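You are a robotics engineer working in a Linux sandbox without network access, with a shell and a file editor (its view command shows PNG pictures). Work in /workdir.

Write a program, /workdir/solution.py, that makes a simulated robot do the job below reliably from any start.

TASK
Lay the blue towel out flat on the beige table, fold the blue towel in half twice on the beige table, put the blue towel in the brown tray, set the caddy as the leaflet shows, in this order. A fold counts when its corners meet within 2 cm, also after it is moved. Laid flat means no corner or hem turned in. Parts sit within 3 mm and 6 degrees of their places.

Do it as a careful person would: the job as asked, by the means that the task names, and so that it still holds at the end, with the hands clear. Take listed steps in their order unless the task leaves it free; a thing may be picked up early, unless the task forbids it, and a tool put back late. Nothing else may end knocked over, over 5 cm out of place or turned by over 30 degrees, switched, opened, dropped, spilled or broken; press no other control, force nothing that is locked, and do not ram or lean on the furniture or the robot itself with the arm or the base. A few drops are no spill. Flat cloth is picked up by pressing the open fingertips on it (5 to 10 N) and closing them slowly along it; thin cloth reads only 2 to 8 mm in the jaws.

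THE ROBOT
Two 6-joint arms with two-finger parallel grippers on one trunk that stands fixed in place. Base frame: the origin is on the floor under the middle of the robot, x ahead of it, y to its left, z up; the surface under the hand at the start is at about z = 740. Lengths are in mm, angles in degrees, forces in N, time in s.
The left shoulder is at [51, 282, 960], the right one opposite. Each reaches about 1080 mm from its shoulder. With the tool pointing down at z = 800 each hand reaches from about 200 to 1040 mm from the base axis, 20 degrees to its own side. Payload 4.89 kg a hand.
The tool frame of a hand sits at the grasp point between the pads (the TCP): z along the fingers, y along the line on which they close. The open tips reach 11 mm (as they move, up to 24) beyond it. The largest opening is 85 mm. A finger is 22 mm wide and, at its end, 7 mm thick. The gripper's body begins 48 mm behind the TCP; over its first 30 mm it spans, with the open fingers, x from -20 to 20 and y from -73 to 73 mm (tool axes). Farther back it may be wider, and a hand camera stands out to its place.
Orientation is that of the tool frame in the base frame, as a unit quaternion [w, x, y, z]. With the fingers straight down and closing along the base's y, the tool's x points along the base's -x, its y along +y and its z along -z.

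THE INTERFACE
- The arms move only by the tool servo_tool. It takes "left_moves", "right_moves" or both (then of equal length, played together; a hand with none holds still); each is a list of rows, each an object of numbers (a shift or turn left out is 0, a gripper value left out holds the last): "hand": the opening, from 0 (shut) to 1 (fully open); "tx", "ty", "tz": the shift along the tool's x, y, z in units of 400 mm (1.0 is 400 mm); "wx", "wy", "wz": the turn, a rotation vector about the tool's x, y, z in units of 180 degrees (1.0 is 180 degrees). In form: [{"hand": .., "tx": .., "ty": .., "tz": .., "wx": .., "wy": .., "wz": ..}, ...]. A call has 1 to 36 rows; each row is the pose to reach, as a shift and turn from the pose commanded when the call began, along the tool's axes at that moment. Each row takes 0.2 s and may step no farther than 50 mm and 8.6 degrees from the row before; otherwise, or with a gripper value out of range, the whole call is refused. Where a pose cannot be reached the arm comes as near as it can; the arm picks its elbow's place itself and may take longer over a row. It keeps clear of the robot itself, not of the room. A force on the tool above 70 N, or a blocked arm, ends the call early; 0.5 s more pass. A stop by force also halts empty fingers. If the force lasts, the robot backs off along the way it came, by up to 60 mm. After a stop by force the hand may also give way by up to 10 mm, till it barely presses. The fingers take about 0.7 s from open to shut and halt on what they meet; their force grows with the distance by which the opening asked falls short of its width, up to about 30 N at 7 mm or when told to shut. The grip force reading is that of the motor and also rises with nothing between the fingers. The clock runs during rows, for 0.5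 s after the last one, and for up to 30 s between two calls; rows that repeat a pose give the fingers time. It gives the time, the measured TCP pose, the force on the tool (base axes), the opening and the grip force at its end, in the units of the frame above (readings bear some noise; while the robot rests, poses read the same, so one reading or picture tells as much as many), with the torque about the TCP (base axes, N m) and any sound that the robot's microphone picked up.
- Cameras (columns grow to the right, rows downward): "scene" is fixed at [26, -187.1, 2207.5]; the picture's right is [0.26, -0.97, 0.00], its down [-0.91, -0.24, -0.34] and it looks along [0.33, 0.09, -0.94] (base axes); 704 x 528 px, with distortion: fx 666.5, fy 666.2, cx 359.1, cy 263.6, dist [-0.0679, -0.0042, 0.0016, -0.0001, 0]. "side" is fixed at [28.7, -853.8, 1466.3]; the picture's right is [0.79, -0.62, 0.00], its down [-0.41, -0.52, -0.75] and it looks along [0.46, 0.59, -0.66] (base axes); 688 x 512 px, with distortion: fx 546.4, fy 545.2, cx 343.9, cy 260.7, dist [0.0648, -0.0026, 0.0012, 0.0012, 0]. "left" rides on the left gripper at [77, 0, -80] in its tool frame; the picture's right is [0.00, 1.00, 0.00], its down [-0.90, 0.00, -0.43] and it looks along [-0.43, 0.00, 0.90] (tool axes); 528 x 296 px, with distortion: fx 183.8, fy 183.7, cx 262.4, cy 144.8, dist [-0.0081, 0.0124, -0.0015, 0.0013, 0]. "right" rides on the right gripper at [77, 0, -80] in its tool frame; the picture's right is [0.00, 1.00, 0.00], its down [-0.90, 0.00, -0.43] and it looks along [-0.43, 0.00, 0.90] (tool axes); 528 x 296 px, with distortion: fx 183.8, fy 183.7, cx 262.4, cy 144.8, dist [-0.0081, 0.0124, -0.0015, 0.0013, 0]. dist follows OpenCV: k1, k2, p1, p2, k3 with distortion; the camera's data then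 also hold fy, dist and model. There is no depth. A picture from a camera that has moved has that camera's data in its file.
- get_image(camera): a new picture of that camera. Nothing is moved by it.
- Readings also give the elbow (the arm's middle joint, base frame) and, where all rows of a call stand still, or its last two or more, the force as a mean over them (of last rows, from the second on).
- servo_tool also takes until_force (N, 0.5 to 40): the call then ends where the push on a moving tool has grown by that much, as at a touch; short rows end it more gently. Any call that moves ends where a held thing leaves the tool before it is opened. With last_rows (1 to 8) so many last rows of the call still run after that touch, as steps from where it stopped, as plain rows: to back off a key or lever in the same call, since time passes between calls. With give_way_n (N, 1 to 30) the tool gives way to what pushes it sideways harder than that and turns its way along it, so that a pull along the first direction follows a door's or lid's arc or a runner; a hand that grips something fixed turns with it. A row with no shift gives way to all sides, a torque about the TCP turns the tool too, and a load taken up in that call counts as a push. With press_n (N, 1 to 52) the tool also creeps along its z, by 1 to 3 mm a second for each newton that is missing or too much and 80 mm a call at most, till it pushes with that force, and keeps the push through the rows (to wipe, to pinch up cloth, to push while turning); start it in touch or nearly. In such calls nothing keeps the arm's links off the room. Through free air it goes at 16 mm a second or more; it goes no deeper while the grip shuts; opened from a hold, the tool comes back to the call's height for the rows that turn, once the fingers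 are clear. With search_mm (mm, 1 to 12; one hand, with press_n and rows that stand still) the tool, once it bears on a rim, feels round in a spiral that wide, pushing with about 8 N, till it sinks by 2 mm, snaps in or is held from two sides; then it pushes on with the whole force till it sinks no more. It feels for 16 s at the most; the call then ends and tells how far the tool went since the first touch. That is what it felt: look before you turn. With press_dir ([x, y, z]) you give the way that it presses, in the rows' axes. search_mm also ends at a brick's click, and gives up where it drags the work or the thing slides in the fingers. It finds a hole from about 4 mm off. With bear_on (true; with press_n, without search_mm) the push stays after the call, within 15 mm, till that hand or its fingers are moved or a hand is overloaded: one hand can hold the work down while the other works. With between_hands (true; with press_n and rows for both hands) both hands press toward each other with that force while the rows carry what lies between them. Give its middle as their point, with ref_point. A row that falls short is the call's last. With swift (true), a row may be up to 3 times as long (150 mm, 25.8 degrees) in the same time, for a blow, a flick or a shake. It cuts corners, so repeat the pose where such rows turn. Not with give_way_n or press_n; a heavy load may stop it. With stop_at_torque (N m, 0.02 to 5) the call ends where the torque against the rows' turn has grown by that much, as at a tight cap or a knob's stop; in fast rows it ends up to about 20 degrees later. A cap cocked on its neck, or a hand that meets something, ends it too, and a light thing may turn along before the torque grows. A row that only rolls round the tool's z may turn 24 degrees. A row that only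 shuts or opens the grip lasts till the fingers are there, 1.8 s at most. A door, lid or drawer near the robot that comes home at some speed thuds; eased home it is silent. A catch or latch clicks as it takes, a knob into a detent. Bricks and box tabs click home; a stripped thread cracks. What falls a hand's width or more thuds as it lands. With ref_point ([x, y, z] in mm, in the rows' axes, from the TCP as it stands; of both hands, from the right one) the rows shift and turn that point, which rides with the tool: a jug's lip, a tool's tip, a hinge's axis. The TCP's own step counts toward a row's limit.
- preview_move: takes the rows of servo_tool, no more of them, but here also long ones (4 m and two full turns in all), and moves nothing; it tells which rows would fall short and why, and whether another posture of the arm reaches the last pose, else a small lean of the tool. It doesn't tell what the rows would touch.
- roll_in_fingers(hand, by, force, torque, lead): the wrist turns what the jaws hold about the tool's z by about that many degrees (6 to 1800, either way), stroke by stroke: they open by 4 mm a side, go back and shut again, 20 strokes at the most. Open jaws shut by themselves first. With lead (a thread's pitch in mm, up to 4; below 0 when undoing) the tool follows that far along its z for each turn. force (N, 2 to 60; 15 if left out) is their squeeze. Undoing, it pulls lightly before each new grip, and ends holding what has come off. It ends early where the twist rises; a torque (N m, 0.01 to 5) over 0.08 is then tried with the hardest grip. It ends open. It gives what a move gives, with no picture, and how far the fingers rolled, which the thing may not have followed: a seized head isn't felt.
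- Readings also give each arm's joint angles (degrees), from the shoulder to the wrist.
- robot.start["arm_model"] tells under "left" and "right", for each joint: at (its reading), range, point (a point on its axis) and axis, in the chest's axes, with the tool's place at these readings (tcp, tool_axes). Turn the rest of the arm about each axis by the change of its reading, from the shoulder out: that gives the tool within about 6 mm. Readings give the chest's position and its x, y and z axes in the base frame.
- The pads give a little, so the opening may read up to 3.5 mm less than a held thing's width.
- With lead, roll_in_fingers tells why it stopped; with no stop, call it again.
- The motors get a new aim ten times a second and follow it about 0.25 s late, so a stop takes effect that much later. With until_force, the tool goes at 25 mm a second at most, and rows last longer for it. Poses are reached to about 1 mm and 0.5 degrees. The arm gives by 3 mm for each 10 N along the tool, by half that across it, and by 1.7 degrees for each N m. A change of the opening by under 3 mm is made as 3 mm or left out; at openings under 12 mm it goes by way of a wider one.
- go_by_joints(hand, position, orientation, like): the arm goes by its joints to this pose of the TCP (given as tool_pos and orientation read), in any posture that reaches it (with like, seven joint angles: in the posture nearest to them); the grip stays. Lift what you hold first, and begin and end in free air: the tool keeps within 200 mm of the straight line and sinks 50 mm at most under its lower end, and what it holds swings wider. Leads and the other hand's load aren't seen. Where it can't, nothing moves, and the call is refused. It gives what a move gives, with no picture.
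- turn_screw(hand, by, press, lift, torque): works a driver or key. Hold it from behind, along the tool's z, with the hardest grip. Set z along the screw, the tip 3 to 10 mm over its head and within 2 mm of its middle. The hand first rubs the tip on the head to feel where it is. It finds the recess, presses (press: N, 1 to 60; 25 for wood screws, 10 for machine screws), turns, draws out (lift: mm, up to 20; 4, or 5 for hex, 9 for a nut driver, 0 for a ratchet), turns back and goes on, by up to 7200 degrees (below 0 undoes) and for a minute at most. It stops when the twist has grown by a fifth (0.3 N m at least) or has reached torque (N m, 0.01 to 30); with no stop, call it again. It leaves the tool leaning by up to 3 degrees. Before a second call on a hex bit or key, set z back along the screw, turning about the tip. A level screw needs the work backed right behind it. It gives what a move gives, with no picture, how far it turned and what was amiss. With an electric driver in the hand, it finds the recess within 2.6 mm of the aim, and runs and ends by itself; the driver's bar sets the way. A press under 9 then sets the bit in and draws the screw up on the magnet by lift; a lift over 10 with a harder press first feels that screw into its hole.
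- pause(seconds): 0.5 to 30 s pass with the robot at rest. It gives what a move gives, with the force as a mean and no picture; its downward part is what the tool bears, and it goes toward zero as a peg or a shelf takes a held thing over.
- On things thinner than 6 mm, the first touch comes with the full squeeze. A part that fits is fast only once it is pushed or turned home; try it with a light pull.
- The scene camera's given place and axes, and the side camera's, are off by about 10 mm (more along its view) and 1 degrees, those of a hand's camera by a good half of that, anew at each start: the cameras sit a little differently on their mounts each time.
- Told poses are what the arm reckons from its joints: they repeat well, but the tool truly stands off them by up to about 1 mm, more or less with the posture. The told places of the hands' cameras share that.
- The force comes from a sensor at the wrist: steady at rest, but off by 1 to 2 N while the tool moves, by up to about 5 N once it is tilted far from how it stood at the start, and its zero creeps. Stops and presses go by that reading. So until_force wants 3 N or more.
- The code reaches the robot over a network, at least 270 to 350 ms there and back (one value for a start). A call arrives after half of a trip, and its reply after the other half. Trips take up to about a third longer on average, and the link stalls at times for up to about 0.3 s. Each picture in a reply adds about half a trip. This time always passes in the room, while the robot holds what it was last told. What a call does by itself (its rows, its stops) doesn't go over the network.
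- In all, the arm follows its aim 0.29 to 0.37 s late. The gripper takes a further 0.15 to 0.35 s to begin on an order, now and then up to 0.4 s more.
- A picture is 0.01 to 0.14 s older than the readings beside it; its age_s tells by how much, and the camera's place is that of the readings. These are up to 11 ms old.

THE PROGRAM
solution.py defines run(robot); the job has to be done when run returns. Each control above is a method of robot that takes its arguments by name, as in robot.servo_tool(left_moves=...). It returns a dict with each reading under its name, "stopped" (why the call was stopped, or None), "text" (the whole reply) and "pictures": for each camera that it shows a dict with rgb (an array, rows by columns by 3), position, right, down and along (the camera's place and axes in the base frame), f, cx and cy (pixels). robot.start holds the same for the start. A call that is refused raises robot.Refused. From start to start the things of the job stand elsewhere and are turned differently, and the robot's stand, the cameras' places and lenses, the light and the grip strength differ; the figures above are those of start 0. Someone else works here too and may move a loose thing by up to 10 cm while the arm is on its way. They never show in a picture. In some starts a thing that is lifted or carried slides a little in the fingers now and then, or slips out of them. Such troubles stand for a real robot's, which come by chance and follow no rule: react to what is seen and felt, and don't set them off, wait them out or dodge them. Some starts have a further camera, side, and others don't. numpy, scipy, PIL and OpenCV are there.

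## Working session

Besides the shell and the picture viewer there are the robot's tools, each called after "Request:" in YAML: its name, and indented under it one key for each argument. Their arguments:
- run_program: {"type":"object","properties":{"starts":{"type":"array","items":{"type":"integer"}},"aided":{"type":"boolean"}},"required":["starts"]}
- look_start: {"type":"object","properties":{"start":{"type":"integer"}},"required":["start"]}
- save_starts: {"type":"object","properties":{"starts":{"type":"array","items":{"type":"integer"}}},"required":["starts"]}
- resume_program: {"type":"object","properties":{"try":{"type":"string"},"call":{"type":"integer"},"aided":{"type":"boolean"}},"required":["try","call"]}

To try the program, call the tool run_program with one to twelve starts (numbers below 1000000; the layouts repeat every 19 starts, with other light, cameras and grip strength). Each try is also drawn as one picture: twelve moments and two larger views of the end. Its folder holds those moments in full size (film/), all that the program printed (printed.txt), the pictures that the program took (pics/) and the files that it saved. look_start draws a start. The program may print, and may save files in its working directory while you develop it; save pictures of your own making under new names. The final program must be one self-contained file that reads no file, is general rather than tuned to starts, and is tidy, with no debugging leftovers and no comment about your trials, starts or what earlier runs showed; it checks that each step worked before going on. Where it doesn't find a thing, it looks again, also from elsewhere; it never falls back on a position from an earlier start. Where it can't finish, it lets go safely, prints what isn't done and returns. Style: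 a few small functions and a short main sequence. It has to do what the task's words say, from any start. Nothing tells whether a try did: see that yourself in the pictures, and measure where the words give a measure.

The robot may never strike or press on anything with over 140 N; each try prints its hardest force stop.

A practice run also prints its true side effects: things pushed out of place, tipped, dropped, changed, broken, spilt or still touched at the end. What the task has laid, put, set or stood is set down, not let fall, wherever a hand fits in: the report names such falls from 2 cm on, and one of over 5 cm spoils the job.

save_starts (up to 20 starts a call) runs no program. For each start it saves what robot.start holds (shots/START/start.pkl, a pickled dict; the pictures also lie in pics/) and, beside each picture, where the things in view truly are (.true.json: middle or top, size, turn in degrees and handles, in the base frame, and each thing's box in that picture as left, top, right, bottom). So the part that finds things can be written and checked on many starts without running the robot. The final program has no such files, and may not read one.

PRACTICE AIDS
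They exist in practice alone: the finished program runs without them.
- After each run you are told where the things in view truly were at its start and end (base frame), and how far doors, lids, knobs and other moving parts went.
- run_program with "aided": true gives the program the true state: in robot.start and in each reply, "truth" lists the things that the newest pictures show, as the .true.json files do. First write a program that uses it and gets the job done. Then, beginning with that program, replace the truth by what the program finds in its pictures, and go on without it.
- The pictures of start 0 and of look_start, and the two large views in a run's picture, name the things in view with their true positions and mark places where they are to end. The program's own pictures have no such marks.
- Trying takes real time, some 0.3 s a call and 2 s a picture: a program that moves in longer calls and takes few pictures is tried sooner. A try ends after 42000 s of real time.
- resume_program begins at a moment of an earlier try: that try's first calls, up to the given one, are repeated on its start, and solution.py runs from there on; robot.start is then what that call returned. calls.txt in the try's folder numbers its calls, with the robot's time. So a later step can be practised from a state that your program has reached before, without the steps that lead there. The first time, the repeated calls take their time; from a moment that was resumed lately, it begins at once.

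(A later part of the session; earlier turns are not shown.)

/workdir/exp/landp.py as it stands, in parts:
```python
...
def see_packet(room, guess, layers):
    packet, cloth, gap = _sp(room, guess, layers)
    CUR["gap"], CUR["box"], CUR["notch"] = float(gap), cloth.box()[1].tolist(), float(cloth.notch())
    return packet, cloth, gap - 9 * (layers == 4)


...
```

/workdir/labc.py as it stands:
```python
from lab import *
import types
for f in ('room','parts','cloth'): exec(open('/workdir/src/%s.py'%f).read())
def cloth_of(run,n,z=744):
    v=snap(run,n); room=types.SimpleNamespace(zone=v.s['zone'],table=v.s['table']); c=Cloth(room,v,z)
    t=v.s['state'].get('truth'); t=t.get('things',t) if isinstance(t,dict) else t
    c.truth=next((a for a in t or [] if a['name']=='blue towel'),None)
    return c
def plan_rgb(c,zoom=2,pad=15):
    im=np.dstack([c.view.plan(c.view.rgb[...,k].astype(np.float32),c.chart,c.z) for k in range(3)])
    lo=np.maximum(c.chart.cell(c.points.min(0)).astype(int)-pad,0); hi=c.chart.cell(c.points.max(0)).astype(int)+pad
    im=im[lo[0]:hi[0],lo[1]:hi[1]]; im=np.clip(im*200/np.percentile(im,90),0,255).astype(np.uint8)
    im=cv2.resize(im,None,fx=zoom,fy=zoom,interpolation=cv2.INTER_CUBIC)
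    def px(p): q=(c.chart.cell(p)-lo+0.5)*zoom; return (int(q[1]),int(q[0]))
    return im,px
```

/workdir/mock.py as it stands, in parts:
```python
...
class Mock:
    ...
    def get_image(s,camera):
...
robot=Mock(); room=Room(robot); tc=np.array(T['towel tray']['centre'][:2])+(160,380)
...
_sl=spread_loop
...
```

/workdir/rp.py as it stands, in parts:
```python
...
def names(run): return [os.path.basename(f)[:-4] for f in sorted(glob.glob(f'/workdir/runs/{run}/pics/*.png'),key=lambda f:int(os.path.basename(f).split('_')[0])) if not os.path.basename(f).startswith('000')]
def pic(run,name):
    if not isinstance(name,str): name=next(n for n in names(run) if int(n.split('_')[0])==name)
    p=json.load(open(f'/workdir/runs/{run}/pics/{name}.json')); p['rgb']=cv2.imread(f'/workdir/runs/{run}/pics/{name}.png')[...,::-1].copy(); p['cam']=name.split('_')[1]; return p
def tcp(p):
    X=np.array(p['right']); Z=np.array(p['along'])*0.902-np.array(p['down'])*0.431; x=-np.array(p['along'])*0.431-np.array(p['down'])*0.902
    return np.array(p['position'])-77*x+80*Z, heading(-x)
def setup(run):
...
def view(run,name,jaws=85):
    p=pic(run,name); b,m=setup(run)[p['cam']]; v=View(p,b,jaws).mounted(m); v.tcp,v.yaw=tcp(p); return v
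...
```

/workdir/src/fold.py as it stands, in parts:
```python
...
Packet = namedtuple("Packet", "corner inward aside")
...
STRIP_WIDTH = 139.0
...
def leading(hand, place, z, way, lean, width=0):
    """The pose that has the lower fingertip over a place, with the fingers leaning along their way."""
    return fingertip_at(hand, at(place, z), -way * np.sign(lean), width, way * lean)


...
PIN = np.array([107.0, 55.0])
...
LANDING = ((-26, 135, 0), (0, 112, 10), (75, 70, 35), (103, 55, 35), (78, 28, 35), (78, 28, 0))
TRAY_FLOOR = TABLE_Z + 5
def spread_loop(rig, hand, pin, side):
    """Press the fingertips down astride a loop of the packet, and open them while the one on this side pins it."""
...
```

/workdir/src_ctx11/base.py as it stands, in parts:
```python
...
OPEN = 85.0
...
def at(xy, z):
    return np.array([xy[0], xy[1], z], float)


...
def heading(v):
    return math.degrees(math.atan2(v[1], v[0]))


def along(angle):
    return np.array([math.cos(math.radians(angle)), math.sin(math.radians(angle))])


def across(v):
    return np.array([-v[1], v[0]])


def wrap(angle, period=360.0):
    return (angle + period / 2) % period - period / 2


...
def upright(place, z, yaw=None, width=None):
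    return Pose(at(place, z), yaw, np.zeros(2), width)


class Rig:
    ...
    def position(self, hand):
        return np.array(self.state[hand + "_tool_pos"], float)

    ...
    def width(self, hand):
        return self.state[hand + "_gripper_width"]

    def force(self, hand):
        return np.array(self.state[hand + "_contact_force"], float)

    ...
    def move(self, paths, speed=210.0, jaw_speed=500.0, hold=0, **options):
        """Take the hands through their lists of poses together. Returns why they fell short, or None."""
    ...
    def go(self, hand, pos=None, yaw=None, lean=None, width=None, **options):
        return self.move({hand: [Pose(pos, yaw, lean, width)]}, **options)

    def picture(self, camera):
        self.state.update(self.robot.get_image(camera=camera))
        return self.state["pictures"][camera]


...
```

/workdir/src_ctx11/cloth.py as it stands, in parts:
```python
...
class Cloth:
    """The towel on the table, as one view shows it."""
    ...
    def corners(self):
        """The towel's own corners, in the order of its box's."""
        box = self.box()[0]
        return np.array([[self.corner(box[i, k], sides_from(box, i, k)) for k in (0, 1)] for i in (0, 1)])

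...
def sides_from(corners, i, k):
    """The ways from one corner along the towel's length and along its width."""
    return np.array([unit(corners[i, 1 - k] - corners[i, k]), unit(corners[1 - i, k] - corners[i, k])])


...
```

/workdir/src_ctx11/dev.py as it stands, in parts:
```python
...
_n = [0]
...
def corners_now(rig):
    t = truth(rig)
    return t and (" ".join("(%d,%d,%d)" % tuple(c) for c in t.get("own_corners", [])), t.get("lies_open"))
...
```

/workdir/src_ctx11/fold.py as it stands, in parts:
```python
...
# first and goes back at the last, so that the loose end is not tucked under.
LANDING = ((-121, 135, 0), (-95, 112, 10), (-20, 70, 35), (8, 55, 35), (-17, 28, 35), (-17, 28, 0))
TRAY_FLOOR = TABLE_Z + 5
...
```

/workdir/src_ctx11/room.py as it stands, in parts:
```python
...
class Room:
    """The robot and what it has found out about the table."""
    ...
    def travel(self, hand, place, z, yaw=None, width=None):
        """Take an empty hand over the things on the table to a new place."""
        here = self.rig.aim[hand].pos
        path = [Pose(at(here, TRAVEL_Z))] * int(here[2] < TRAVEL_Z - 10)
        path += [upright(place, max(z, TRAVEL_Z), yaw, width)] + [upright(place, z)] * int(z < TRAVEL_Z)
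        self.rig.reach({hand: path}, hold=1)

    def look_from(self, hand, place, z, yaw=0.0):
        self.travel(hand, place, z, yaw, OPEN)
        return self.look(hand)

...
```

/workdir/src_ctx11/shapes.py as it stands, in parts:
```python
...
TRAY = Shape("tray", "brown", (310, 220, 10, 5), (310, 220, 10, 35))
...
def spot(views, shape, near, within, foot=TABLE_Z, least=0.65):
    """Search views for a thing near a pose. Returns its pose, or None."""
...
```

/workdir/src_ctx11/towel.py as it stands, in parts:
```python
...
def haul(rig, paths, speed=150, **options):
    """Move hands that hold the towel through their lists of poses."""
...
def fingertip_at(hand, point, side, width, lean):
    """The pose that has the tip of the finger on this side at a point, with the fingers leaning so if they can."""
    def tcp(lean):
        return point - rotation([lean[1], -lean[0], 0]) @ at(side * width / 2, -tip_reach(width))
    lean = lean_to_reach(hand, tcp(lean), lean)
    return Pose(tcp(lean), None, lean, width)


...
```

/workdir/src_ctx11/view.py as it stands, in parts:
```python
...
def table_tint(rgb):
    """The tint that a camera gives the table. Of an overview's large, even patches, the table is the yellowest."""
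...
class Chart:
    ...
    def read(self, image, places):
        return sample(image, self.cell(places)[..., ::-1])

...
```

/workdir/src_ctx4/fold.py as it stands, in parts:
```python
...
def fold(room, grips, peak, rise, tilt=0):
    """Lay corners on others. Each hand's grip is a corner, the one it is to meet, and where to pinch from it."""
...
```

```bash
cd /workdir; cat mkresume.py; sed -n 172,215p runs/035_start128/calls.txt | tr '\n' ';'; echo; cat an12.py; cat runs/03[45]_*/printed.txt | grep Beginning | sort | uniq -c
```

```text
# mkresume.py RUN:TIME ... -> exp/states.py with the room's knowledge at these moments
import sys,glob,pickle,numpy as np
out={}
for a in sys.argv[1:]:
    run,t=a.split(':'); t=float(t); d={'mounts':{}}
    for f in sorted(glob.glob(f'runs/{run}/s[0-9]*.pkl')):
        s=pickle.load(open(f,'rb'))
        if s['state']['time']>t+0.05: break
        if 'mount' in s:
            d['mounts'][list(s['pics'])[0]]=s['mount'].tolist()
            if s['zone'] is not None: d.update(zone=s['zone'].tolist(),table=s['table'].tolist(),poses={k:(np.asarray(p).tolist(),float(z)) for k,(p,z) in s['poses'].items()})
    out[t]=d
open('exp/states.py','w').write('\n\nSTATES = %r\n'%out+'''
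def restore(robot):
    room = Room(robot)
    t = min(STATES, key=lambda t: abs(t - robot.start["time"]))
    d = STATES[t]
    room.mounts = {h: np.array(m) for h, m in d["mounts"].items()}
    room.zone, room.table = np.array(d["zone"]), np.array(d["table"])
    for shape in (CADDY, TRAY, *PARTS):
        room.poses[shape], room.feet[shape] = np.array(d["poses"][shape.name][0]), d["poses"][shape.name][1]
    return room, t
''')
172 352.1 s servo_tool;173 352.4 s get_image;174 355.2 s servo_tool;175 355.5 s get_image;176 358.8 s servo_tool;177 359.2 s get_image;178 362.2 s servo_tool;179 362.5 s get_image;180 364.7 s servo_tool;181 367.2 s servo_tool;182 370.6 s servo_tool;183 371.9 s servo_tool;184 377.7 s servo_tool;185 381.7 s servo_tool;186 384.6 s servo_tool;187 386.1 s servo_tool;188 389.6 s servo_tool;189 391.8 s servo_tool;190 393.7 s servo_tool;191 397.9 s servo_tool;192 398.2 s get_image;193 402.7 s servo_tool;194 403.0 s get_image;195 407.6 s servo_tool;196 409.9 s servo_tool;197 410.2 s get_image;198 414.3 s servo_tool;199 414.6 s get_image;200 416.4 s servo_tool;201 416.7 s get_image;202 420.1 s servo_tool;203 421.9 s servo_tool;204 423.6 s servo_tool;205 430.1 s servo_tool;206 430.4 s get_image;207 431.7 s servo_tool;208 435.2 s servo_tool;209 436.9 s servo_tool;210 438.7 s servo_tool;211 442.4 s servo_tool;212 442.8 s get_image;213 444.5 s servo_tool;214 444.8 s get_image;215 449.1 s servo_tool;
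from rp import *
import rp; rp.corners_now=lambda r:''
import io,contextlib
def tray_views(run):
    ns=names(run); out=[]
    for i,n in enumerate(ns):
        if n.endswith('right') and abs(tcp(pic(run,n))[0][2]-835)<3: out.append((ns[i-1],n))
    return out
def measure(run,a,b,layers=5):
    tb=setup(run)['table']; va,vb=view(run,a),view(run,b)
    room=types.SimpleNamespace(zone=tb.mean(0)-(160,0),table=tb,look_from=lambda *a:vb,rig=None)
    A=Cloth(room,va,740+3*layers+1); cs=A.corners()
    cand=[(size(cs[j]+w[1]*68+w[0]*8-vb.tcp[:2])+abs(wrap(heading(w[1])-vb.yaw)),j,w) for j in np.ndindex(2,2) for w in (sides_from(cs,*j),sides_from(cs,*j)[::-1])]
    _,idx,ways=min(cand,key=lambda c:c[0])
    with contextlib.redirect_stdout(io.StringIO()): seen=layer_corners(room,'right',cs[idx],*ways,layers)
    return va,vb,A,cs[idx],ways,seen
if __name__=='__main__':
  for k in range(126,138):
    run='035_start%d'%k
    for a,b in tray_views(run):
        va,vb,A,c,ways,seen=measure(run,a,b)
        print(k,b,A.box()[1].round(),'fill %.3f notch %.1f gap %.1f'%(A.fill(),A.notch(),spatial.distance.pdist(seen).max()),seen.round().tolist())
      3 Beginning again with the towel, as the corners of the first fold don't meet.
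      8 Beginning again with the towel, as the corners of the second fold don't meet.
      5 Beginning again with the towel, as the folded towel is askew.
      2 Beginning again with the towel, as the towel doesn't lie neatly in the tray.
      5 Beginning again with the towel, as the towel is not in view.
      1 Beginning again with the towel, as the towel slipped out of the fingers.
```

```bash
cd /workdir; cp src/fold.py exp/fold_variantP.txt; cp src_ctx11/fold.py src/fold.py; python3 - <<'E'
from rp import *
run='035_start128'
print(names(run)[-70:][:40])
o=setup(run); print(o)
for n in names(run):
    p=pic(run,n)
    if p['cam']=='right': t,y=tcp(p); print(n,t.round(),round(y),end=' | ')
E
```

```text
['046_left', '048_left', '061_left', '064_left', '066_left', '079_left', '082_left', '084_left', '098_right', '100_right', '110_left', '112_left', '128_right', '130_left', '137_right', '152_right', '155_left', '161_right', '168_left', '169_right', '171_left', '172_right', '175_left', '176_right', '178_left', '179_right', '184_left', '187_right', '190_right', '192_right', '200_right', '202_right', '208_right', '210_right', '212_right', '214_right', '229_right', '231_right', '234_left', '237_left']
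{'right': (array([ 0.06, -0.23]), array([  1.13,  -4.02, -12.4 ,  -0.53,   0.08,  -0.36])), 'left': (array([ 0.07, -0.26]), array([ 5.69, -1.64,  0.16, -0.  , -0.39, -0.38])), 'table': array([[ 223., -945.],
       [ 933.,  345.]])}
004_right [ 395. -735. 1100.] 0 | 005_right [ 395. -735. 1100.] 0 | 008_right [ 429. -701.  989.] -70 | 011_right [ 359. -651. 1099.] -25 | 013_right [ 441. -675.  989.] 20 | 016_right [ 427. -662. 1040.] 75 | 098_right [ 438. -301. 1119.] 0 | 100_right [ 544. -172.  899.] -28 | 128_right [ 436. -302. 1120.] 0 | 137_right [ 360. -495.  900.] -22 | 152_right [ 437. -303. 1121.] 0 | 161_right [ 588. -507.  900.] 92 | 169_right [ 363. -530.  782.] 92 | 172_right [ 358. -525.  783.] 92 | 176_right [ 354. -522.  783.] 92 | 179_right [ 351. -522.  782.] 92 | 187_right [ 305. -465.  817.] 92 | 190_right [ 375. -313. 1030.] 0 | 192_right [348. -81. 900.] 2 | 200_right [ 346. -462.  792.] 2 | 202_right [ 339. -472.  791.] 2 | 208_right [ 368. -383.  990.] 0 | 210_right [ 357. -494.  828.] 0 | 212_right [ 420. -679. 1099.] 0 | 214_right [ 350. -472.  899.] 0 | 229_right [ 423. -675.  989.] 0 | 231_right [ 515. -690.  835.] 87 | 
```

```bash
cd /workdir; python3 - <<'E'
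from rp import *
run='035_start128'
v=view(run,212); print('tray',spot([v],TRAY,np.array([418,-680,0.]),160), setup(run)['right'][1].round(3).tolist(), setup(run)['right'][0].tolist(), setup(run)['left'][1].round(3).tolist())
print(view(run,214).tcp,view(run,214).yaw)
tb=setup(run)['table']; room=types.SimpleNamespace(zone=np.array([437,-302.]),table=tb)
A=Cloth(room,view(run,208),753); cs=A.corners(); print(cs.round(1), sides_from(cs,0,0))
E
cat > exp/r128.py <<'E'


import json
def towel_now(rig):
    t = rig.state.get("truth")
    t = t.get("things", t) if isinstance(t, dict) else t
    return next((a for a in t or [] if a["name"] == "blue towel"), None)


def note(rig, tag, hand="right", shoot=False):
    if shoot:
        pic = rig.picture(hand)
        _n[0] += 1
        pickle.dump({"pics": {hand: pic}}, open("s%03d_%s.pkl" % (_n[0], tag), "wb"))
    t = towel_now(rig) or {}
    print("NOTE %-9s t=%.1f" % (tag, rig.state["time"]), "tcp", rig.position(hand).round(1), "w %.1f g %.1f" % (rig.width(hand), rig.state[hand + "_grasp_force"]),
          "F", rig.force(hand).round(1), t.get("own_corners"), t.get("top_z"))


def feel(rig, hand, place, way, lean):
    above = leading(hand, place, TRAY_FLOOR + 36, way, lean)
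    rig.move({hand: [above]}, speed=100)
    rig.move({hand: [leading(hand, place, TRAY_FLOOR, way, lean)]}, speed=50, until_force=4)
    z = rig.position(hand)[2] - above.pos[2] + 36
    f = rig.force(hand)[2]
    rig.move({hand: [above]}, speed=100)
    return z, f


def run(robot):
    room = Room(robot)
    rig, hand = room.rig, "right"
    room.table, room.zone = np.array([[223., -945.], [933., 345.]]), np.array([437., -302.])
    room.mounts["right"], room.beige["right"] = np.array(MOUNT), np.array(BEIGE)
    room.poses[TRAY] = np.array(TRAYPOSE)
    rig.aim[hand] = rig.aim[hand]._replace(width=0.0)
    note(rig, "shut", shoot=True)
    aside0 = along(rig.aim[hand].yaw)
    inward = across(aside0)
    start = rig.aim[hand].pos[:2] + inward * 15
    way = along(wrap(room.poses[TRAY][2], 180))
    turn = wrap(heading(-way) - heading(inward))
    aside = along(heading(aside0) + turn)
    lane = room.poses[TRAY][:2] + aside * (PIN[1] - STRIP_WIDTH / 2)
    haul(rig, {hand: [*(upright(start + inward * run, z) for run, z in ((10, 850), (45, 945))),
                      upright(lane + way * LANDING[0][0], 945, rig.aim[hand].yaw + turn)]}, hold=4)
    note(rig, "hung")
    path = [fingertip_at(hand, at(lane + way * run, TRAY_FLOOR + z), way, 0, way * lean) for run, z, lean in LANDING]
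    haul(rig, {hand: path[:4]}, speed=90, hold=3)
    note(rig, "over")
    haul(rig, {hand: path[4:]}, speed=50, hold=1)
    note(rig, "low")
    spread_loop(rig, hand, lane + way * LANDING[-1][0], -way, drag=32)
    note(rig, "lifted")
    guess = Packet(lane + way * (LANDING[-1][0] + 32 + PIN[0]) - aside * PIN[1], -way, aside)
    packet, cloth, gap = see_packet(room, guess, 5)
    note(rig, "seen")
    corner, inward, aside = packet
    rig.go(hand, width=0, hold=2)
    for depth in (16, 22, 28, 34, 10, 45, 60, 150):
        z, f = feel(rig, hand, corner + inward * depth + aside * 26, inward, 15)
        print("FEEL depth", depth, "at", (corner + inward * depth + aside * 26).round(1), "z %.1f f %.1f" % (z, f), corners_now(rig))
    room.travel(hand, corner + inward * 100, 990, 0, OPEN)
    note(rig, "end", shoot=True)
E
```

```text
tray [ 418.66 -679.73    0.45] [1.133, -4.02, -12.405, -0.529, 0.08, -0.362] [0.05500000000000005, -0.235] [5.687, -1.639, 0.162, -0.001, -0.386, -0.379]
[ 350.22 -471.56  898.78] 0.36458077883173473
[[[ 289.8 -503. ]
  [ 295.2 -265.8]]

 [[ 428.8 -502.4]
  [ 435.7 -273.1]]] [[0.02 1.  ]
 [1.   0.  ]]
```

```bash
cd /workdir; cat >> exp/r128.py <<'E'


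MOUNT, BEIGE, TRAYPOSE = [1.133, -4.02, -12.405, -0.529, 0.08, -0.362], [0.055, -0.235], [418.66, -679.73, 0.45]
E
./mkall.sh exp/r128.py; cat > m6.py <<'E'
room.rig.go('right',np.array([345,-412,789.]),0.4,np.zeros(2),0); robot.start=dict(robot.st,pictures=S['pictures']); robot.thick=17
layer_corners=lambda room,hand,place,inward,aside,layers:(room.look_from(hand, place + aside * 68 + inward * 8, 835, heading(aside)),np.array([place,place+(8,0),place+(0,6)]))[1]
spread_loop=lambda *a,**k:(_sl(*a,**k),setattr(robot,'rect',(room.poses[TRAY][:2]+(8,0),(230,136))))
BEIGE=table_tint(robot.get_image('right')['pictures']['right']['rgb']); MOUNT=[0]*6
run(robot)
E
python3 mock.py 14 m6.py; cut -c1-150 /tmp/mock/log.txt
```

```text
1608 /workdir/solution.py
t 73.89999999999992
NOTE shut      t=3.4 tcp [ 345. -412.  789.] w 5.0 g 25.0 F [0. 0. 0.] None None
NOTE hung      t=9.0 tcp [ 297.8 -695.2  945. ] w 17.0 g 25.0 F [0. 0. 0.] None None
NOTE over      t=12.8 tcp [ 413.2 -694.3  819.4] w 17.0 g 25.0 F [0. 0. 0.] None None
NOTE low       t=15.6 tcp [ 401.8 -694.4  796.7] w 17.0 g 25.0 F [0. 0. 0.] None None
pressed 747.0 t=17.4 stop: None | r [ 401.8 -694.4  770.7] F [0.0, 0.0, 0.0] w 17.0 g 25.0
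NOTE lifted    t=24.6 tcp [ 476.3 -693.8  827.4] w 85.0 g 25.0 F [0. 0. 0.] None None
LOOK 2 seetowel right t=31.3 None
OBLONG? [134. 222.] 0.979 [[313.0, -746.0], [313.0, -614.0], [533.0, -746.0], [533.0, -614.0]]
LOOK 3 <lambda> right t=35.8
GAP2 right 10.0 None
NOTE seen      t=35.8 tcp [ 525. -678.  835.] w 85.0 g 25.0 F [0. 0. 0.] None None
FEEL depth 16 at [ 517. -720.] z 0.0 f 0.0 None
FEEL depth 22 at [ 511. -720.] z 0.0 f 0.0 None
FEEL depth 28 at [ 505. -720.] z 0.0 f 0.0 None
FEEL depth 34 at [ 499. -720.] z 0.0 f 0.0 None
FEEL depth 10 at [ 523. -720.] z 0.0 f 0.0 None
FEEL depth 45 at [ 488. -720.] z 0.0 f 0.0 None
FEEL depth 60 at [ 473. -720.] z 0.0 f 0.0 None
FEEL depth 150 at [ 383. -720.] z 0.0 f 0.0 None
NOTE end       t=73.9 tcp [ 433. -746.  990.] w 85.0 g 25.0 F [0. 0. 0.] None None
```

Request:
resume_program:
  try: "035_start128"
  call: 183
  aided: true

```text
start 128: the program ran to its end; ended at 452 s after 41 calls; force stops 0; side effects: none; picture: runs/037_start128/film.png
truly, at the start (base frame, mm): blue towel middle [446.0, -318.0, 760.0], its own corners [[369.0, -328.0, 743.0], [498.0, -412.0, 745.0], [545.0, -172.0, 744.0], [328.0, -320.0, 765.0]], 32% lying open; beige table top [578.0, -300.0, 740.0], turned -90.0 degrees; brown tray top [418.0, -680.0, 745.0], turned -90.0 degrees; tooth mug middle [456.0, -132.0, 784.0], turned 65.0 degrees; bud jar middle [361.0, -165.0, 775.0], turned -38.0 degrees; jar lid middle [401.0, 221.0, 754.0], turned -89.0 degrees; guest soap dish middle [316.0, -16.0, 751.0], turned 12.0 degrees; pink guest soap middle [302.0, 219.0, 752.0], turned 94.0 degrees; basin caddy middle [538.0, 65.0, 749.0], turned -90.0 degrees; towel tray middle [418.0, -680.0, 757.0], turned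 -90.0 degrees; leaflet middle [796.0, -169.0, 873.0], turned -85.0 degrees
truly, at the end (base frame, mm): blue towel middle [402.0, -684.0, 758.0], its own corners [[504.0, -753.0, 764.0], [511.0, -753.0, 753.0], [513.0, -749.0, 748.0], [472.0, -748.0, 748.0]], 25% lying open; beige table top [578.0, -300.0, 740.0], turned -90.0 degrees; brown tray top [418.0, -680.0, 745.0], turned -90.0 degrees; tooth mug middle [412.0, 95.0, 784.0], turned 65.0 degrees; bud jar middle [311.0, 90.0, 775.0], turned -38.0 degrees; jar lid middle [401.0, 221.0, 754.0], turned -89.0 degrees; guest soap dish middle [486.0, 275.0, 751.0], turned 15.0 degrees; pink guest soap middle [302.0, 219.0, 752.0], turned 94.0 degrees; towel tray middle [418.0, -680.0, 757.0], turned -90.0 degrees; basin caddy middle [538.0, 65.0, 749.0], turned -90.0 degrees
```

```bash
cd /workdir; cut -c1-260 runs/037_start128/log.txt
```

```text
NOTE shut      t=371.9 tcp [ 348.1 -410.4  789. ] w 16.4 g 38.8 F [-0.4  0.4 -0.5] [[308.0, -448.0, 768.0], [290.0, -441.0, 753.0], [293.0, -445.0, 748.0], [291.0, -440.0, 743.0]] 807.0
NOTE hung      t=378.2 tcp [ 296.9 -694.8  945.9] w 15.2 g 34.1 F [-0.2  0.1 -0.2] [[332.0, -735.0, 922.0], [319.0, -755.0, 903.0], [317.0, -752.0, 886.0], [296.0, -751.0, 871.0]] 961.0
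NOTE over      t=382.2 tcp [ 412.7 -693.   819.2] w 14.8 g 31.6 F [-2.5 -1.1  0.5] [[455.0, -734.0, 814.0], [454.0, -752.0, 786.0], [457.0, -751.0, 769.0], [435.0, -748.0, 748.0]] 835.0
NOTE low       t=385.1 tcp [ 402.6 -694.6  797.7] w 14.4 g 30.2 F [0.4 0.  3.2] [[441.0, -730.0, 774.0], [431.0, -755.0, 759.0], [440.0, -754.0, 752.0], [414.0, -750.0, 748.0]] 810.0
pressed 771.4 t=386.5 stop: stopped in row 3 (right hand): the force on the tool changed | r [402.3, -694.5, 795.1] F [0.0, 0.3, 2.9] w 14.4 g 29.0
NOTE lifted    t=394.2 tcp [ 475.  -692.7  842.9] w 85.0 g 0.0 F [-0.9 -0.6 -0.4] [[501.0, -748.0, 767.0], [509.0, -751.0, 754.0], [512.0, -748.0, 749.0], [472.0, -747.0, 748.0]] 781.0
LOOK 2 seetowel right t=398.3 ('(501,-748,767) (509,-751,754) (512,-748,749) (472,-747,748)', 0.25)
LOOK 3 seetowel right t=400.6 ('(501,-748,767) (509,-751,754) (512,-748,749) (472,-747,748)', 0.25)
OBLONG? [147.2 243.1] 0.926 [[279.0, -749.0], [290.0, -605.0], [515.0, -755.0], [523.0, -613.0]]
LOOK 4 layercorners right t=405.5
LAYERS 5 right seen [[498.7, -746.5], [511.1, -749.4], [508.4, -752.5]] in [[-1.0, 0.023], [0.06, 0.998]] ('(501,-748,767) (509,-751,754) (512,-748,749) (472,-747,748)', 0.25)
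GAP2 right 12.8 ('(501,-748,767) (509,-751,754) (512,-748,749) (472,-747,748)', 0.25)
NOTE seen      t=405.5 tcp [ 509.9 -687.3  834.6] w 85.0 g 0.0 F [-0.7 -0.7  0.6] [[501.0, -748.0, 767.0], [509.0, -751.0, 754.0], [512.0, -748.0, 749.0], [472.0, -747.0, 748.0]] 781.0
FEEL depth 16 at [ 500.5 -728.5] z 10.5 f 1.5 ('(501,-750,765) (508,-753,752) (512,-748,748) (472,-747,748)', 0.25)
FEEL depth 22 at [ 494.5 -728.4] z 12.6 f 2.9 ('(502,-750,763) (508,-753,752) (512,-749,748) (472,-747,748)', 0.25)
FEEL depth 28 at [ 488.5 -728.3] z 14.7 f 2.4 ('(503,-751,763) (508,-754,752) (512,-749,748) (471,-748,748)', 0.25)
FEEL depth 34 at [ 482.5 -728.1] z 16.2 f 2.4 ('(503,-751,764) (509,-753,753) (512,-749,748) (471,-748,748)', 0.25)
FEEL depth 10 at [ 506.5 -728.7] z 9.5 f 2.7 ('(504,-751,763) (510,-753,753) (512,-749,748) (471,-748,748)', 0.25)
FEEL depth 45 at [ 471.5 -727.9] z 16.6 f 3.3 ('(506,-751,764) (512,-753,753) (514,-749,748) (472,-748,748)', 0.25)
FEEL depth 60 at [ 456.6 -727.5] z 16.4 f 2.5 ('(506,-752,764) (512,-753,753) (514,-749,748) (472,-748,748)', 0.25)
FEEL depth 150 at [ 366.6 -725.4] z 14.5 f 2.4 ('(504,-753,764) (511,-753,753) (513,-749,748) (472,-748,748)', 0.25)
NOTE end       t=451.3 tcp [ 414.4 -753.1  990.2] w 85.0 g 0.0 F [-0.2 -0.4 -0.7] [[504.0, -753.0, 764.0], [511.0, -753.0, 753.0], [513.0, -749.0, 748.0], [472.0, -748.0, 748.0]] 781.0
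```

View /workdir/runs/037_start128/film.png

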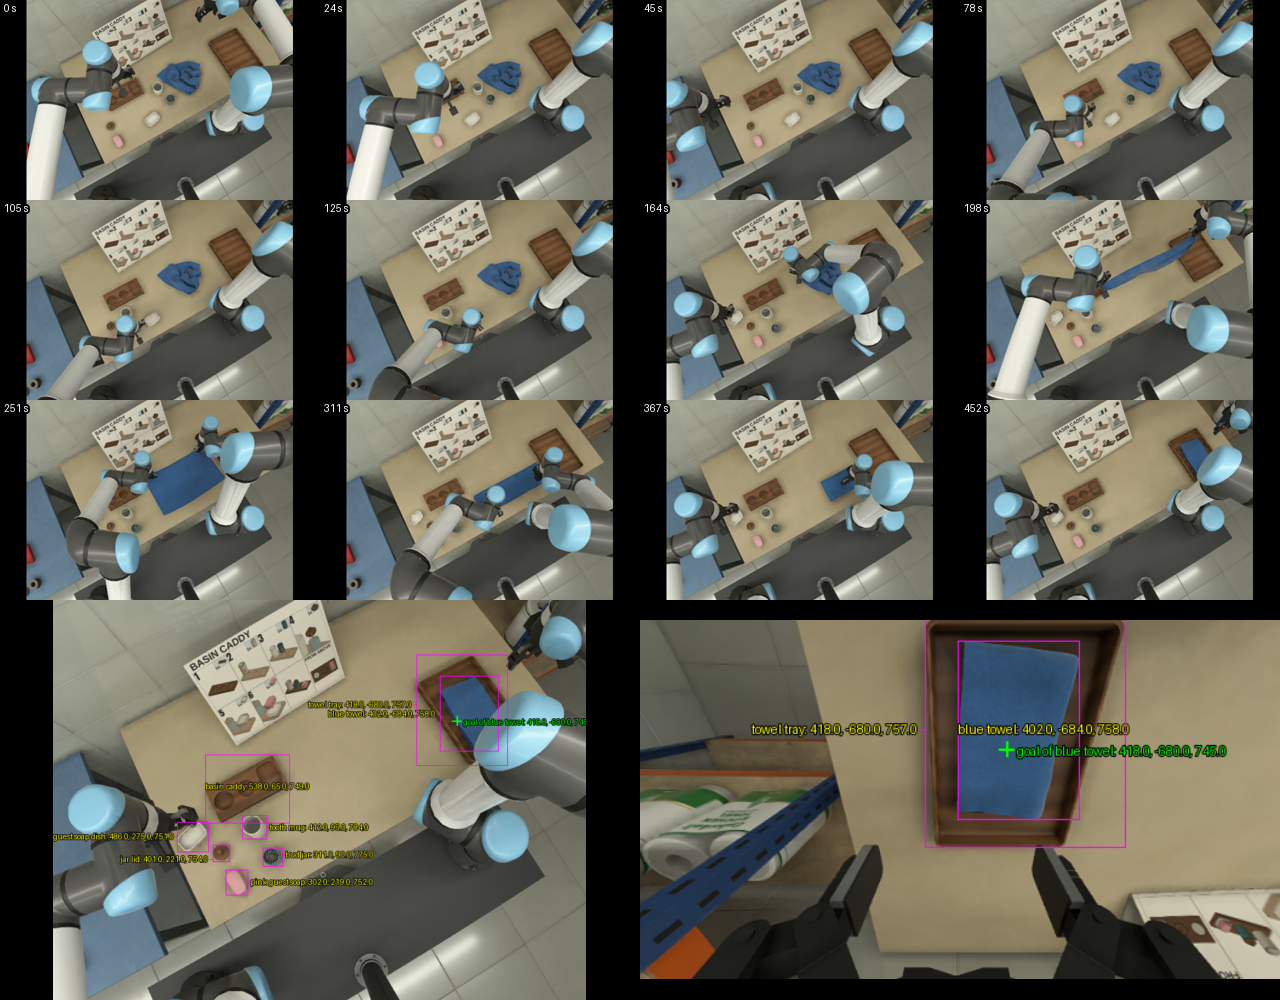

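```bash
cd /workdir
python3 - <<'E'
s=open('src/fold.py').read()
s=s.replace("LANDING = ((-121, 135, 0), (-95, 112, 10), (-20, 70, 35), (8, 55, 35), (-17, 28, 35), (-17, 28, 0))","LANDING = ((-121, 135, 0), (-95, 115, 10), (-20, 82, 35), (27, 71, 35), (-17, 28, 35), (-17, 28, 0))")
open('src/fold.py','w').write(s)
s=open('exp/r128.py').read()
a=s.index("    guess = Packet"); b=s.index("\n\nMOUNT")
s=s[:a]+s[b:]
s=s.replace('''    haul(rig, {hand: path[4:]}, speed=50, hold=1)
''','''    haul(rig, {hand: path[4:5]}, speed=50)
    note(rig, "back")
    haul(rig, {hand: path[5:]}, speed=50, hold=1)
''').replace('t.get("top_z"))','t.get("top_z"), sorted(c[0] for c in t.get("corners", [])))')
open('exp/r128.py','w').write(s)
E
./mkall.sh exp/r128.py; python3 mock.py 14 m6.py; cut -c1-150 /tmp/mock/log.txt
```

```text
1600 /workdir/solution.py
t 26.20000000000001
NOTE shut      t=3.4 tcp [ 345. -412.  789.] w 5.0 g 25.0 F [0. 0. 0.] None None []
NOTE hung      t=9.0 tcp [ 297.8 -695.2  945. ] w 17.0 g 25.0 F [0. 0. 0.] None None []
NOTE over      t=13.0 tcp [ 432.2 -694.1  835.4] w 17.0 g 25.0 F [0. 0. 0.] None None []
NOTE back      t=15.2 tcp [ 388.2 -694.5  792.4] w 17.0 g 25.0 F [0. 0. 0.] None None []
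NOTE low       t=17.2 tcp [ 401.8 -694.4  796.7] w 17.0 g 25.0 F [0. 0. 0.] None None []
pressed 747.0 t=19.0 stop: None | r [ 401.8 -694.4  770.7] F [0.0, 0.0, 0.0] w 17.0 g 25.0
NOTE lifted    t=26.2 tcp [ 476.3 -693.8  827.4] w 85.0 g 25.0 F [0. 0. 0.] None None []
```

Request:
resume_program:
  try: "035_start128"
  call: 183
  aided: true

```text
start 128: the program ran to its end; ended at 396 s after 9 calls; force stops 0; side effects: none; picture: runs/038_start128/film.png
truly, at the start (base frame, mm): blue towel middle [446.0, -318.0, 760.0], its own corners [[369.0, -328.0, 743.0], [498.0, -412.0, 745.0], [545.0, -172.0, 744.0], [328.0, -320.0, 765.0]], 32% lying open; beige table top [578.0, -300.0, 740.0], turned -90.0 degrees; brown tray top [418.0, -680.0, 745.0], turned -90.0 degrees; tooth mug middle [456.0, -132.0, 784.0], turned 65.0 degrees; bud jar middle [361.0, -165.0, 775.0], turned -38.0 degrees; jar lid middle [401.0, 221.0, 754.0], turned -89.0 degrees; guest soap dish middle [316.0, -16.0, 751.0], turned 12.0 degrees; pink guest soap middle [302.0, 219.0, 752.0], turned 94.0 degrees; basin caddy middle [538.0, 65.0, 749.0], turned -90.0 degrees; towel tray middle [418.0, -680.0, 757.0], turned -90.0 degrees; leaflet middle [796.0, -169.0, 873.0], turned -85.0 degrees
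truly, at the end (base frame, mm): blue towel middle [434.0, -686.0, 761.0], its own corners [[513.0, -745.0, 768.0], [527.0, -746.0, 759.0], [534.0, -744.0, 754.0], [539.0, -741.0, 748.0]], 24% lying open; beige table top [578.0, -300.0, 740.0], turned -90.0 degrees; brown tray top [418.0, -680.0, 745.0], turned -90.0 degrees; tooth mug middle [412.0, 95.0, 784.0], turned 65.0 degrees; bud jar middle [311.0, 90.0, 775.0], turned -38.0 degrees; jar lid middle [401.0, 221.0, 754.0], turned -89.0 degrees; guest soap dish middle [486.0, 275.0, 751.0], turned 15.0 degrees; pink guest soap middle [302.0, 219.0, 752.0], turned 94.0 degrees; towel tray middle [418.0, -680.0, 757.0], turned -90.0 degrees; basin caddy middle [538.0, 65.0, 749.0], turned -90.0 degrees
```

```bash
cd /workdir; cut -c1-260 $(ls -d runs/* | tail -1)/log.txt
```

```text
NOTE shut      t=371.9 tcp [ 348.1 -410.4  789. ] w 16.4 g 38.8 F [-0.4  0.4 -0.5] [[308.0, -448.0, 768.0], [290.0, -441.0, 753.0], [293.0, -445.0, 748.0], [291.0, -440.0, 743.0]] 807.0 [290.0, 292.0, 421.0, 431.0]
NOTE hung      t=378.2 tcp [ 297.  -695.1  946.1] w 15.2 g 34.1 F [-0.3 -0.1 -0.2] [[332.0, -736.0, 922.0], [320.0, -755.0, 903.0], [318.0, -752.0, 886.0], [296.0, -752.0, 871.0]] 961.0 [246.0, 264.0, 320.0, 337.0]
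NOTE over      t=382.4 tcp [ 432.8 -693.2  835. ] w 14.8 g 31.6 F [-3.  -1.1  0.1] [[475.0, -735.0, 829.0], [474.0, -753.0, 801.0], [478.0, -751.0, 785.0], [464.0, -748.0, 762.0]] 851.0 [336.0, 339.0, 478.0, 488.0]
NOTE back      t=384.7 tcp [ 388.5 -695.5  796.9] w 15.2 g 33.5 F [ 1.1 -1.3 11.5] [[432.0, -732.0, 802.0], [442.0, -750.0, 792.0], [450.0, -751.0, 783.0], [455.0, -752.0, 762.0]] 812.0 [332.0, 336.0, 455.0, 470.0]
NOTE low       t=386.9 tcp [ 402.7 -695.7  802.6] w 14.8 g 32.1 F [ 4.8 -1.4 18. ] [[440.0, -731.0, 792.0], [444.0, -747.0, 786.0], [451.0, -750.0, 780.0], [456.0, -751.0, 762.0]] 812.0 [330.0, 335.0, 456.0, 469.0]
pressed 777.7 t=388.1 stop: stopped in row 2 (right hand): the force on the tool changed | r [403.1, -695.9, 804.6] F [1.8, 0.7, 10.6] w 14.4 g 30.6
NOTE lifted    t=395.8 tcp [ 476.  -693.6  852.7] w 85.0 g 0.1 F [-0.1  0.6 -0.1] [[513.0, -745.0, 768.0], [527.0, -746.0, 759.0], [534.0, -744.0, 754.0], [539.0, -741.0, 748.0]] 796.0 [327.0, 332.0, 530.0, 539.0]
```

```bash
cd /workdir
python3 - <<'E'
import re
s=open('src/fold.py').read()
s=re.sub(r"LANDING = \(.*\)\n","LANDING = ((-121, 135, 0), (-95, 112, 10), (-20, 74, 35), (11, 60, 35), (-3, 56, 35), (-17, 28, 35), (-17, 28, 0))\n",s)
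open('src/fold.py','w').write(s)
s=open('exp/r128.py').read()
s=s.replace('''    haul(rig, {hand: path[4:5]}, speed=50)
    note(rig, "back")
    haul(rig, {hand: path[5:]}, speed=50, hold=1)
''','''    haul(rig, {hand: path[4:]}, speed=50, hold=1)
''')
open('exp/r128.py','w').write(s)
E
./mkall.sh exp/r128.py; python3 mock.py 14 m6.py
```

```text
1598 /workdir/solution.py
t 25.000000000000007
```

Request:
resume_program:
  try: "035_start128"
  call: 183
  aided: true

```text
start 128: the program ran to its end; ended at 394 s after 8 calls; force stops 0; side effects: none; picture: runs/039_start128/film.png
truly, at the start (base frame, mm): blue towel middle [446.0, -318.0, 760.0], its own corners [[369.0, -328.0, 743.0], [498.0, -412.0, 745.0], [545.0, -172.0, 744.0], [328.0, -320.0, 765.0]], 32% lying open; beige table top [578.0, -300.0, 740.0], turned -90.0 degrees; brown tray top [418.0, -680.0, 745.0], turned -90.0 degrees; tooth mug middle [456.0, -132.0, 784.0], turned 65.0 degrees; bud jar middle [361.0, -165.0, 775.0], turned -38.0 degrees; jar lid middle [401.0, 221.0, 754.0], turned -89.0 degrees; guest soap dish middle [316.0, -16.0, 751.0], turned 12.0 degrees; pink guest soap middle [302.0, 219.0, 752.0], turned 94.0 degrees; basin caddy middle [538.0, 65.0, 749.0], turned -90.0 degrees; towel tray middle [418.0, -680.0, 757.0], turned -90.0 degrees; leaflet middle [796.0, -169.0, 873.0], turned -85.0 degrees
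truly, at the end (base frame, mm): blue towel middle [414.0, -687.0, 760.0], its own corners [[503.0, -740.0, 770.0], [511.0, -750.0, 759.0], [516.0, -748.0, 754.0], [524.0, -739.0, 748.0]], 24% lying open; beige table top [578.0, -300.0, 740.0], turned -90.0 degrees; brown tray top [418.0, -680.0, 745.0], turned -90.0 degrees; tooth mug middle [412.0, 95.0, 784.0], turned 65.0 degrees; bud jar middle [311.0, 90.0, 775.0], turned -38.0 degrees; jar lid middle [401.0, 221.0, 754.0], turned -89.0 degrees; guest soap dish middle [486.0, 275.0, 751.0], turned 15.0 degrees; pink guest soap middle [302.0, 219.0, 752.0], turned 94.0 degrees; towel tray middle [418.0, -680.0, 757.0], turned -90.0 degrees; basin caddy middle [538.0, 65.0, 749.0], turned -90.0 degrees
```

```bash
cd /workdir; cut -c1-260 $(ls -d runs/* | tail -1)/log.txt
```

```text
NOTE shut      t=371.9 tcp [ 348.1 -410.4  789. ] w 16.4 g 38.8 F [-0.4  0.4 -0.5] [[308.0, -448.0, 768.0], [290.0, -441.0, 753.0], [293.0, -445.0, 748.0], [291.0, -440.0, 743.0]] 807.0 [290.0, 292.0, 421.0, 431.0]
NOTE hung      t=378.2 tcp [ 297.5 -694.4  945.2] w 15.2 g 34.1 F [-0.6  0.5 -0.9] [[332.0, -735.0, 921.0], [320.0, -754.0, 902.0], [318.0, -751.0, 885.0], [297.0, -751.0, 871.0]] 960.0 [245.0, 264.0, 320.0, 337.0]
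NOTE over      t=382.1 tcp [ 416.  -693.9  825. ] w 14.8 g 31.5 F [-3.5 -0.6  0. ] [[458.0, -735.0, 820.0], [457.0, -753.0, 792.0], [461.0, -752.0, 775.0], [446.0, -748.0, 751.0]] 841.0 [311.0, 316.0, 461.0, 472.0]
NOTE low       t=385.5 tcp [ 402.8 -695.4  802.2] w 14.4 g 29.9 F [ 2.2  0.1 11.1] [[442.0, -729.0, 785.0], [443.0, -751.0, 775.0], [447.0, -751.0, 766.0], [449.0, -750.0, 748.0]] 816.0 [311.0, 316.0, 449.0, 457.0]
pressed 776.0 t=386.8 stop: stopped in row 2 (right hand): the force on the tool changed | r [403.5, -696.1, 802.2] F [1.2, 0.1, 8.4] w 14.4 g 30.1
NOTE lifted    t=394.3 tcp [ 475.  -693.2  850.2] w 85.0 g 0.1 F [-1.  -0.4 -0.5] [[503.0, -740.0, 770.0], [511.0, -750.0, 759.0], [516.0, -748.0, 754.0], [524.0, -739.0, 748.0]] 795.0 [302.0, 307.0, 507.0, 524.0]
```

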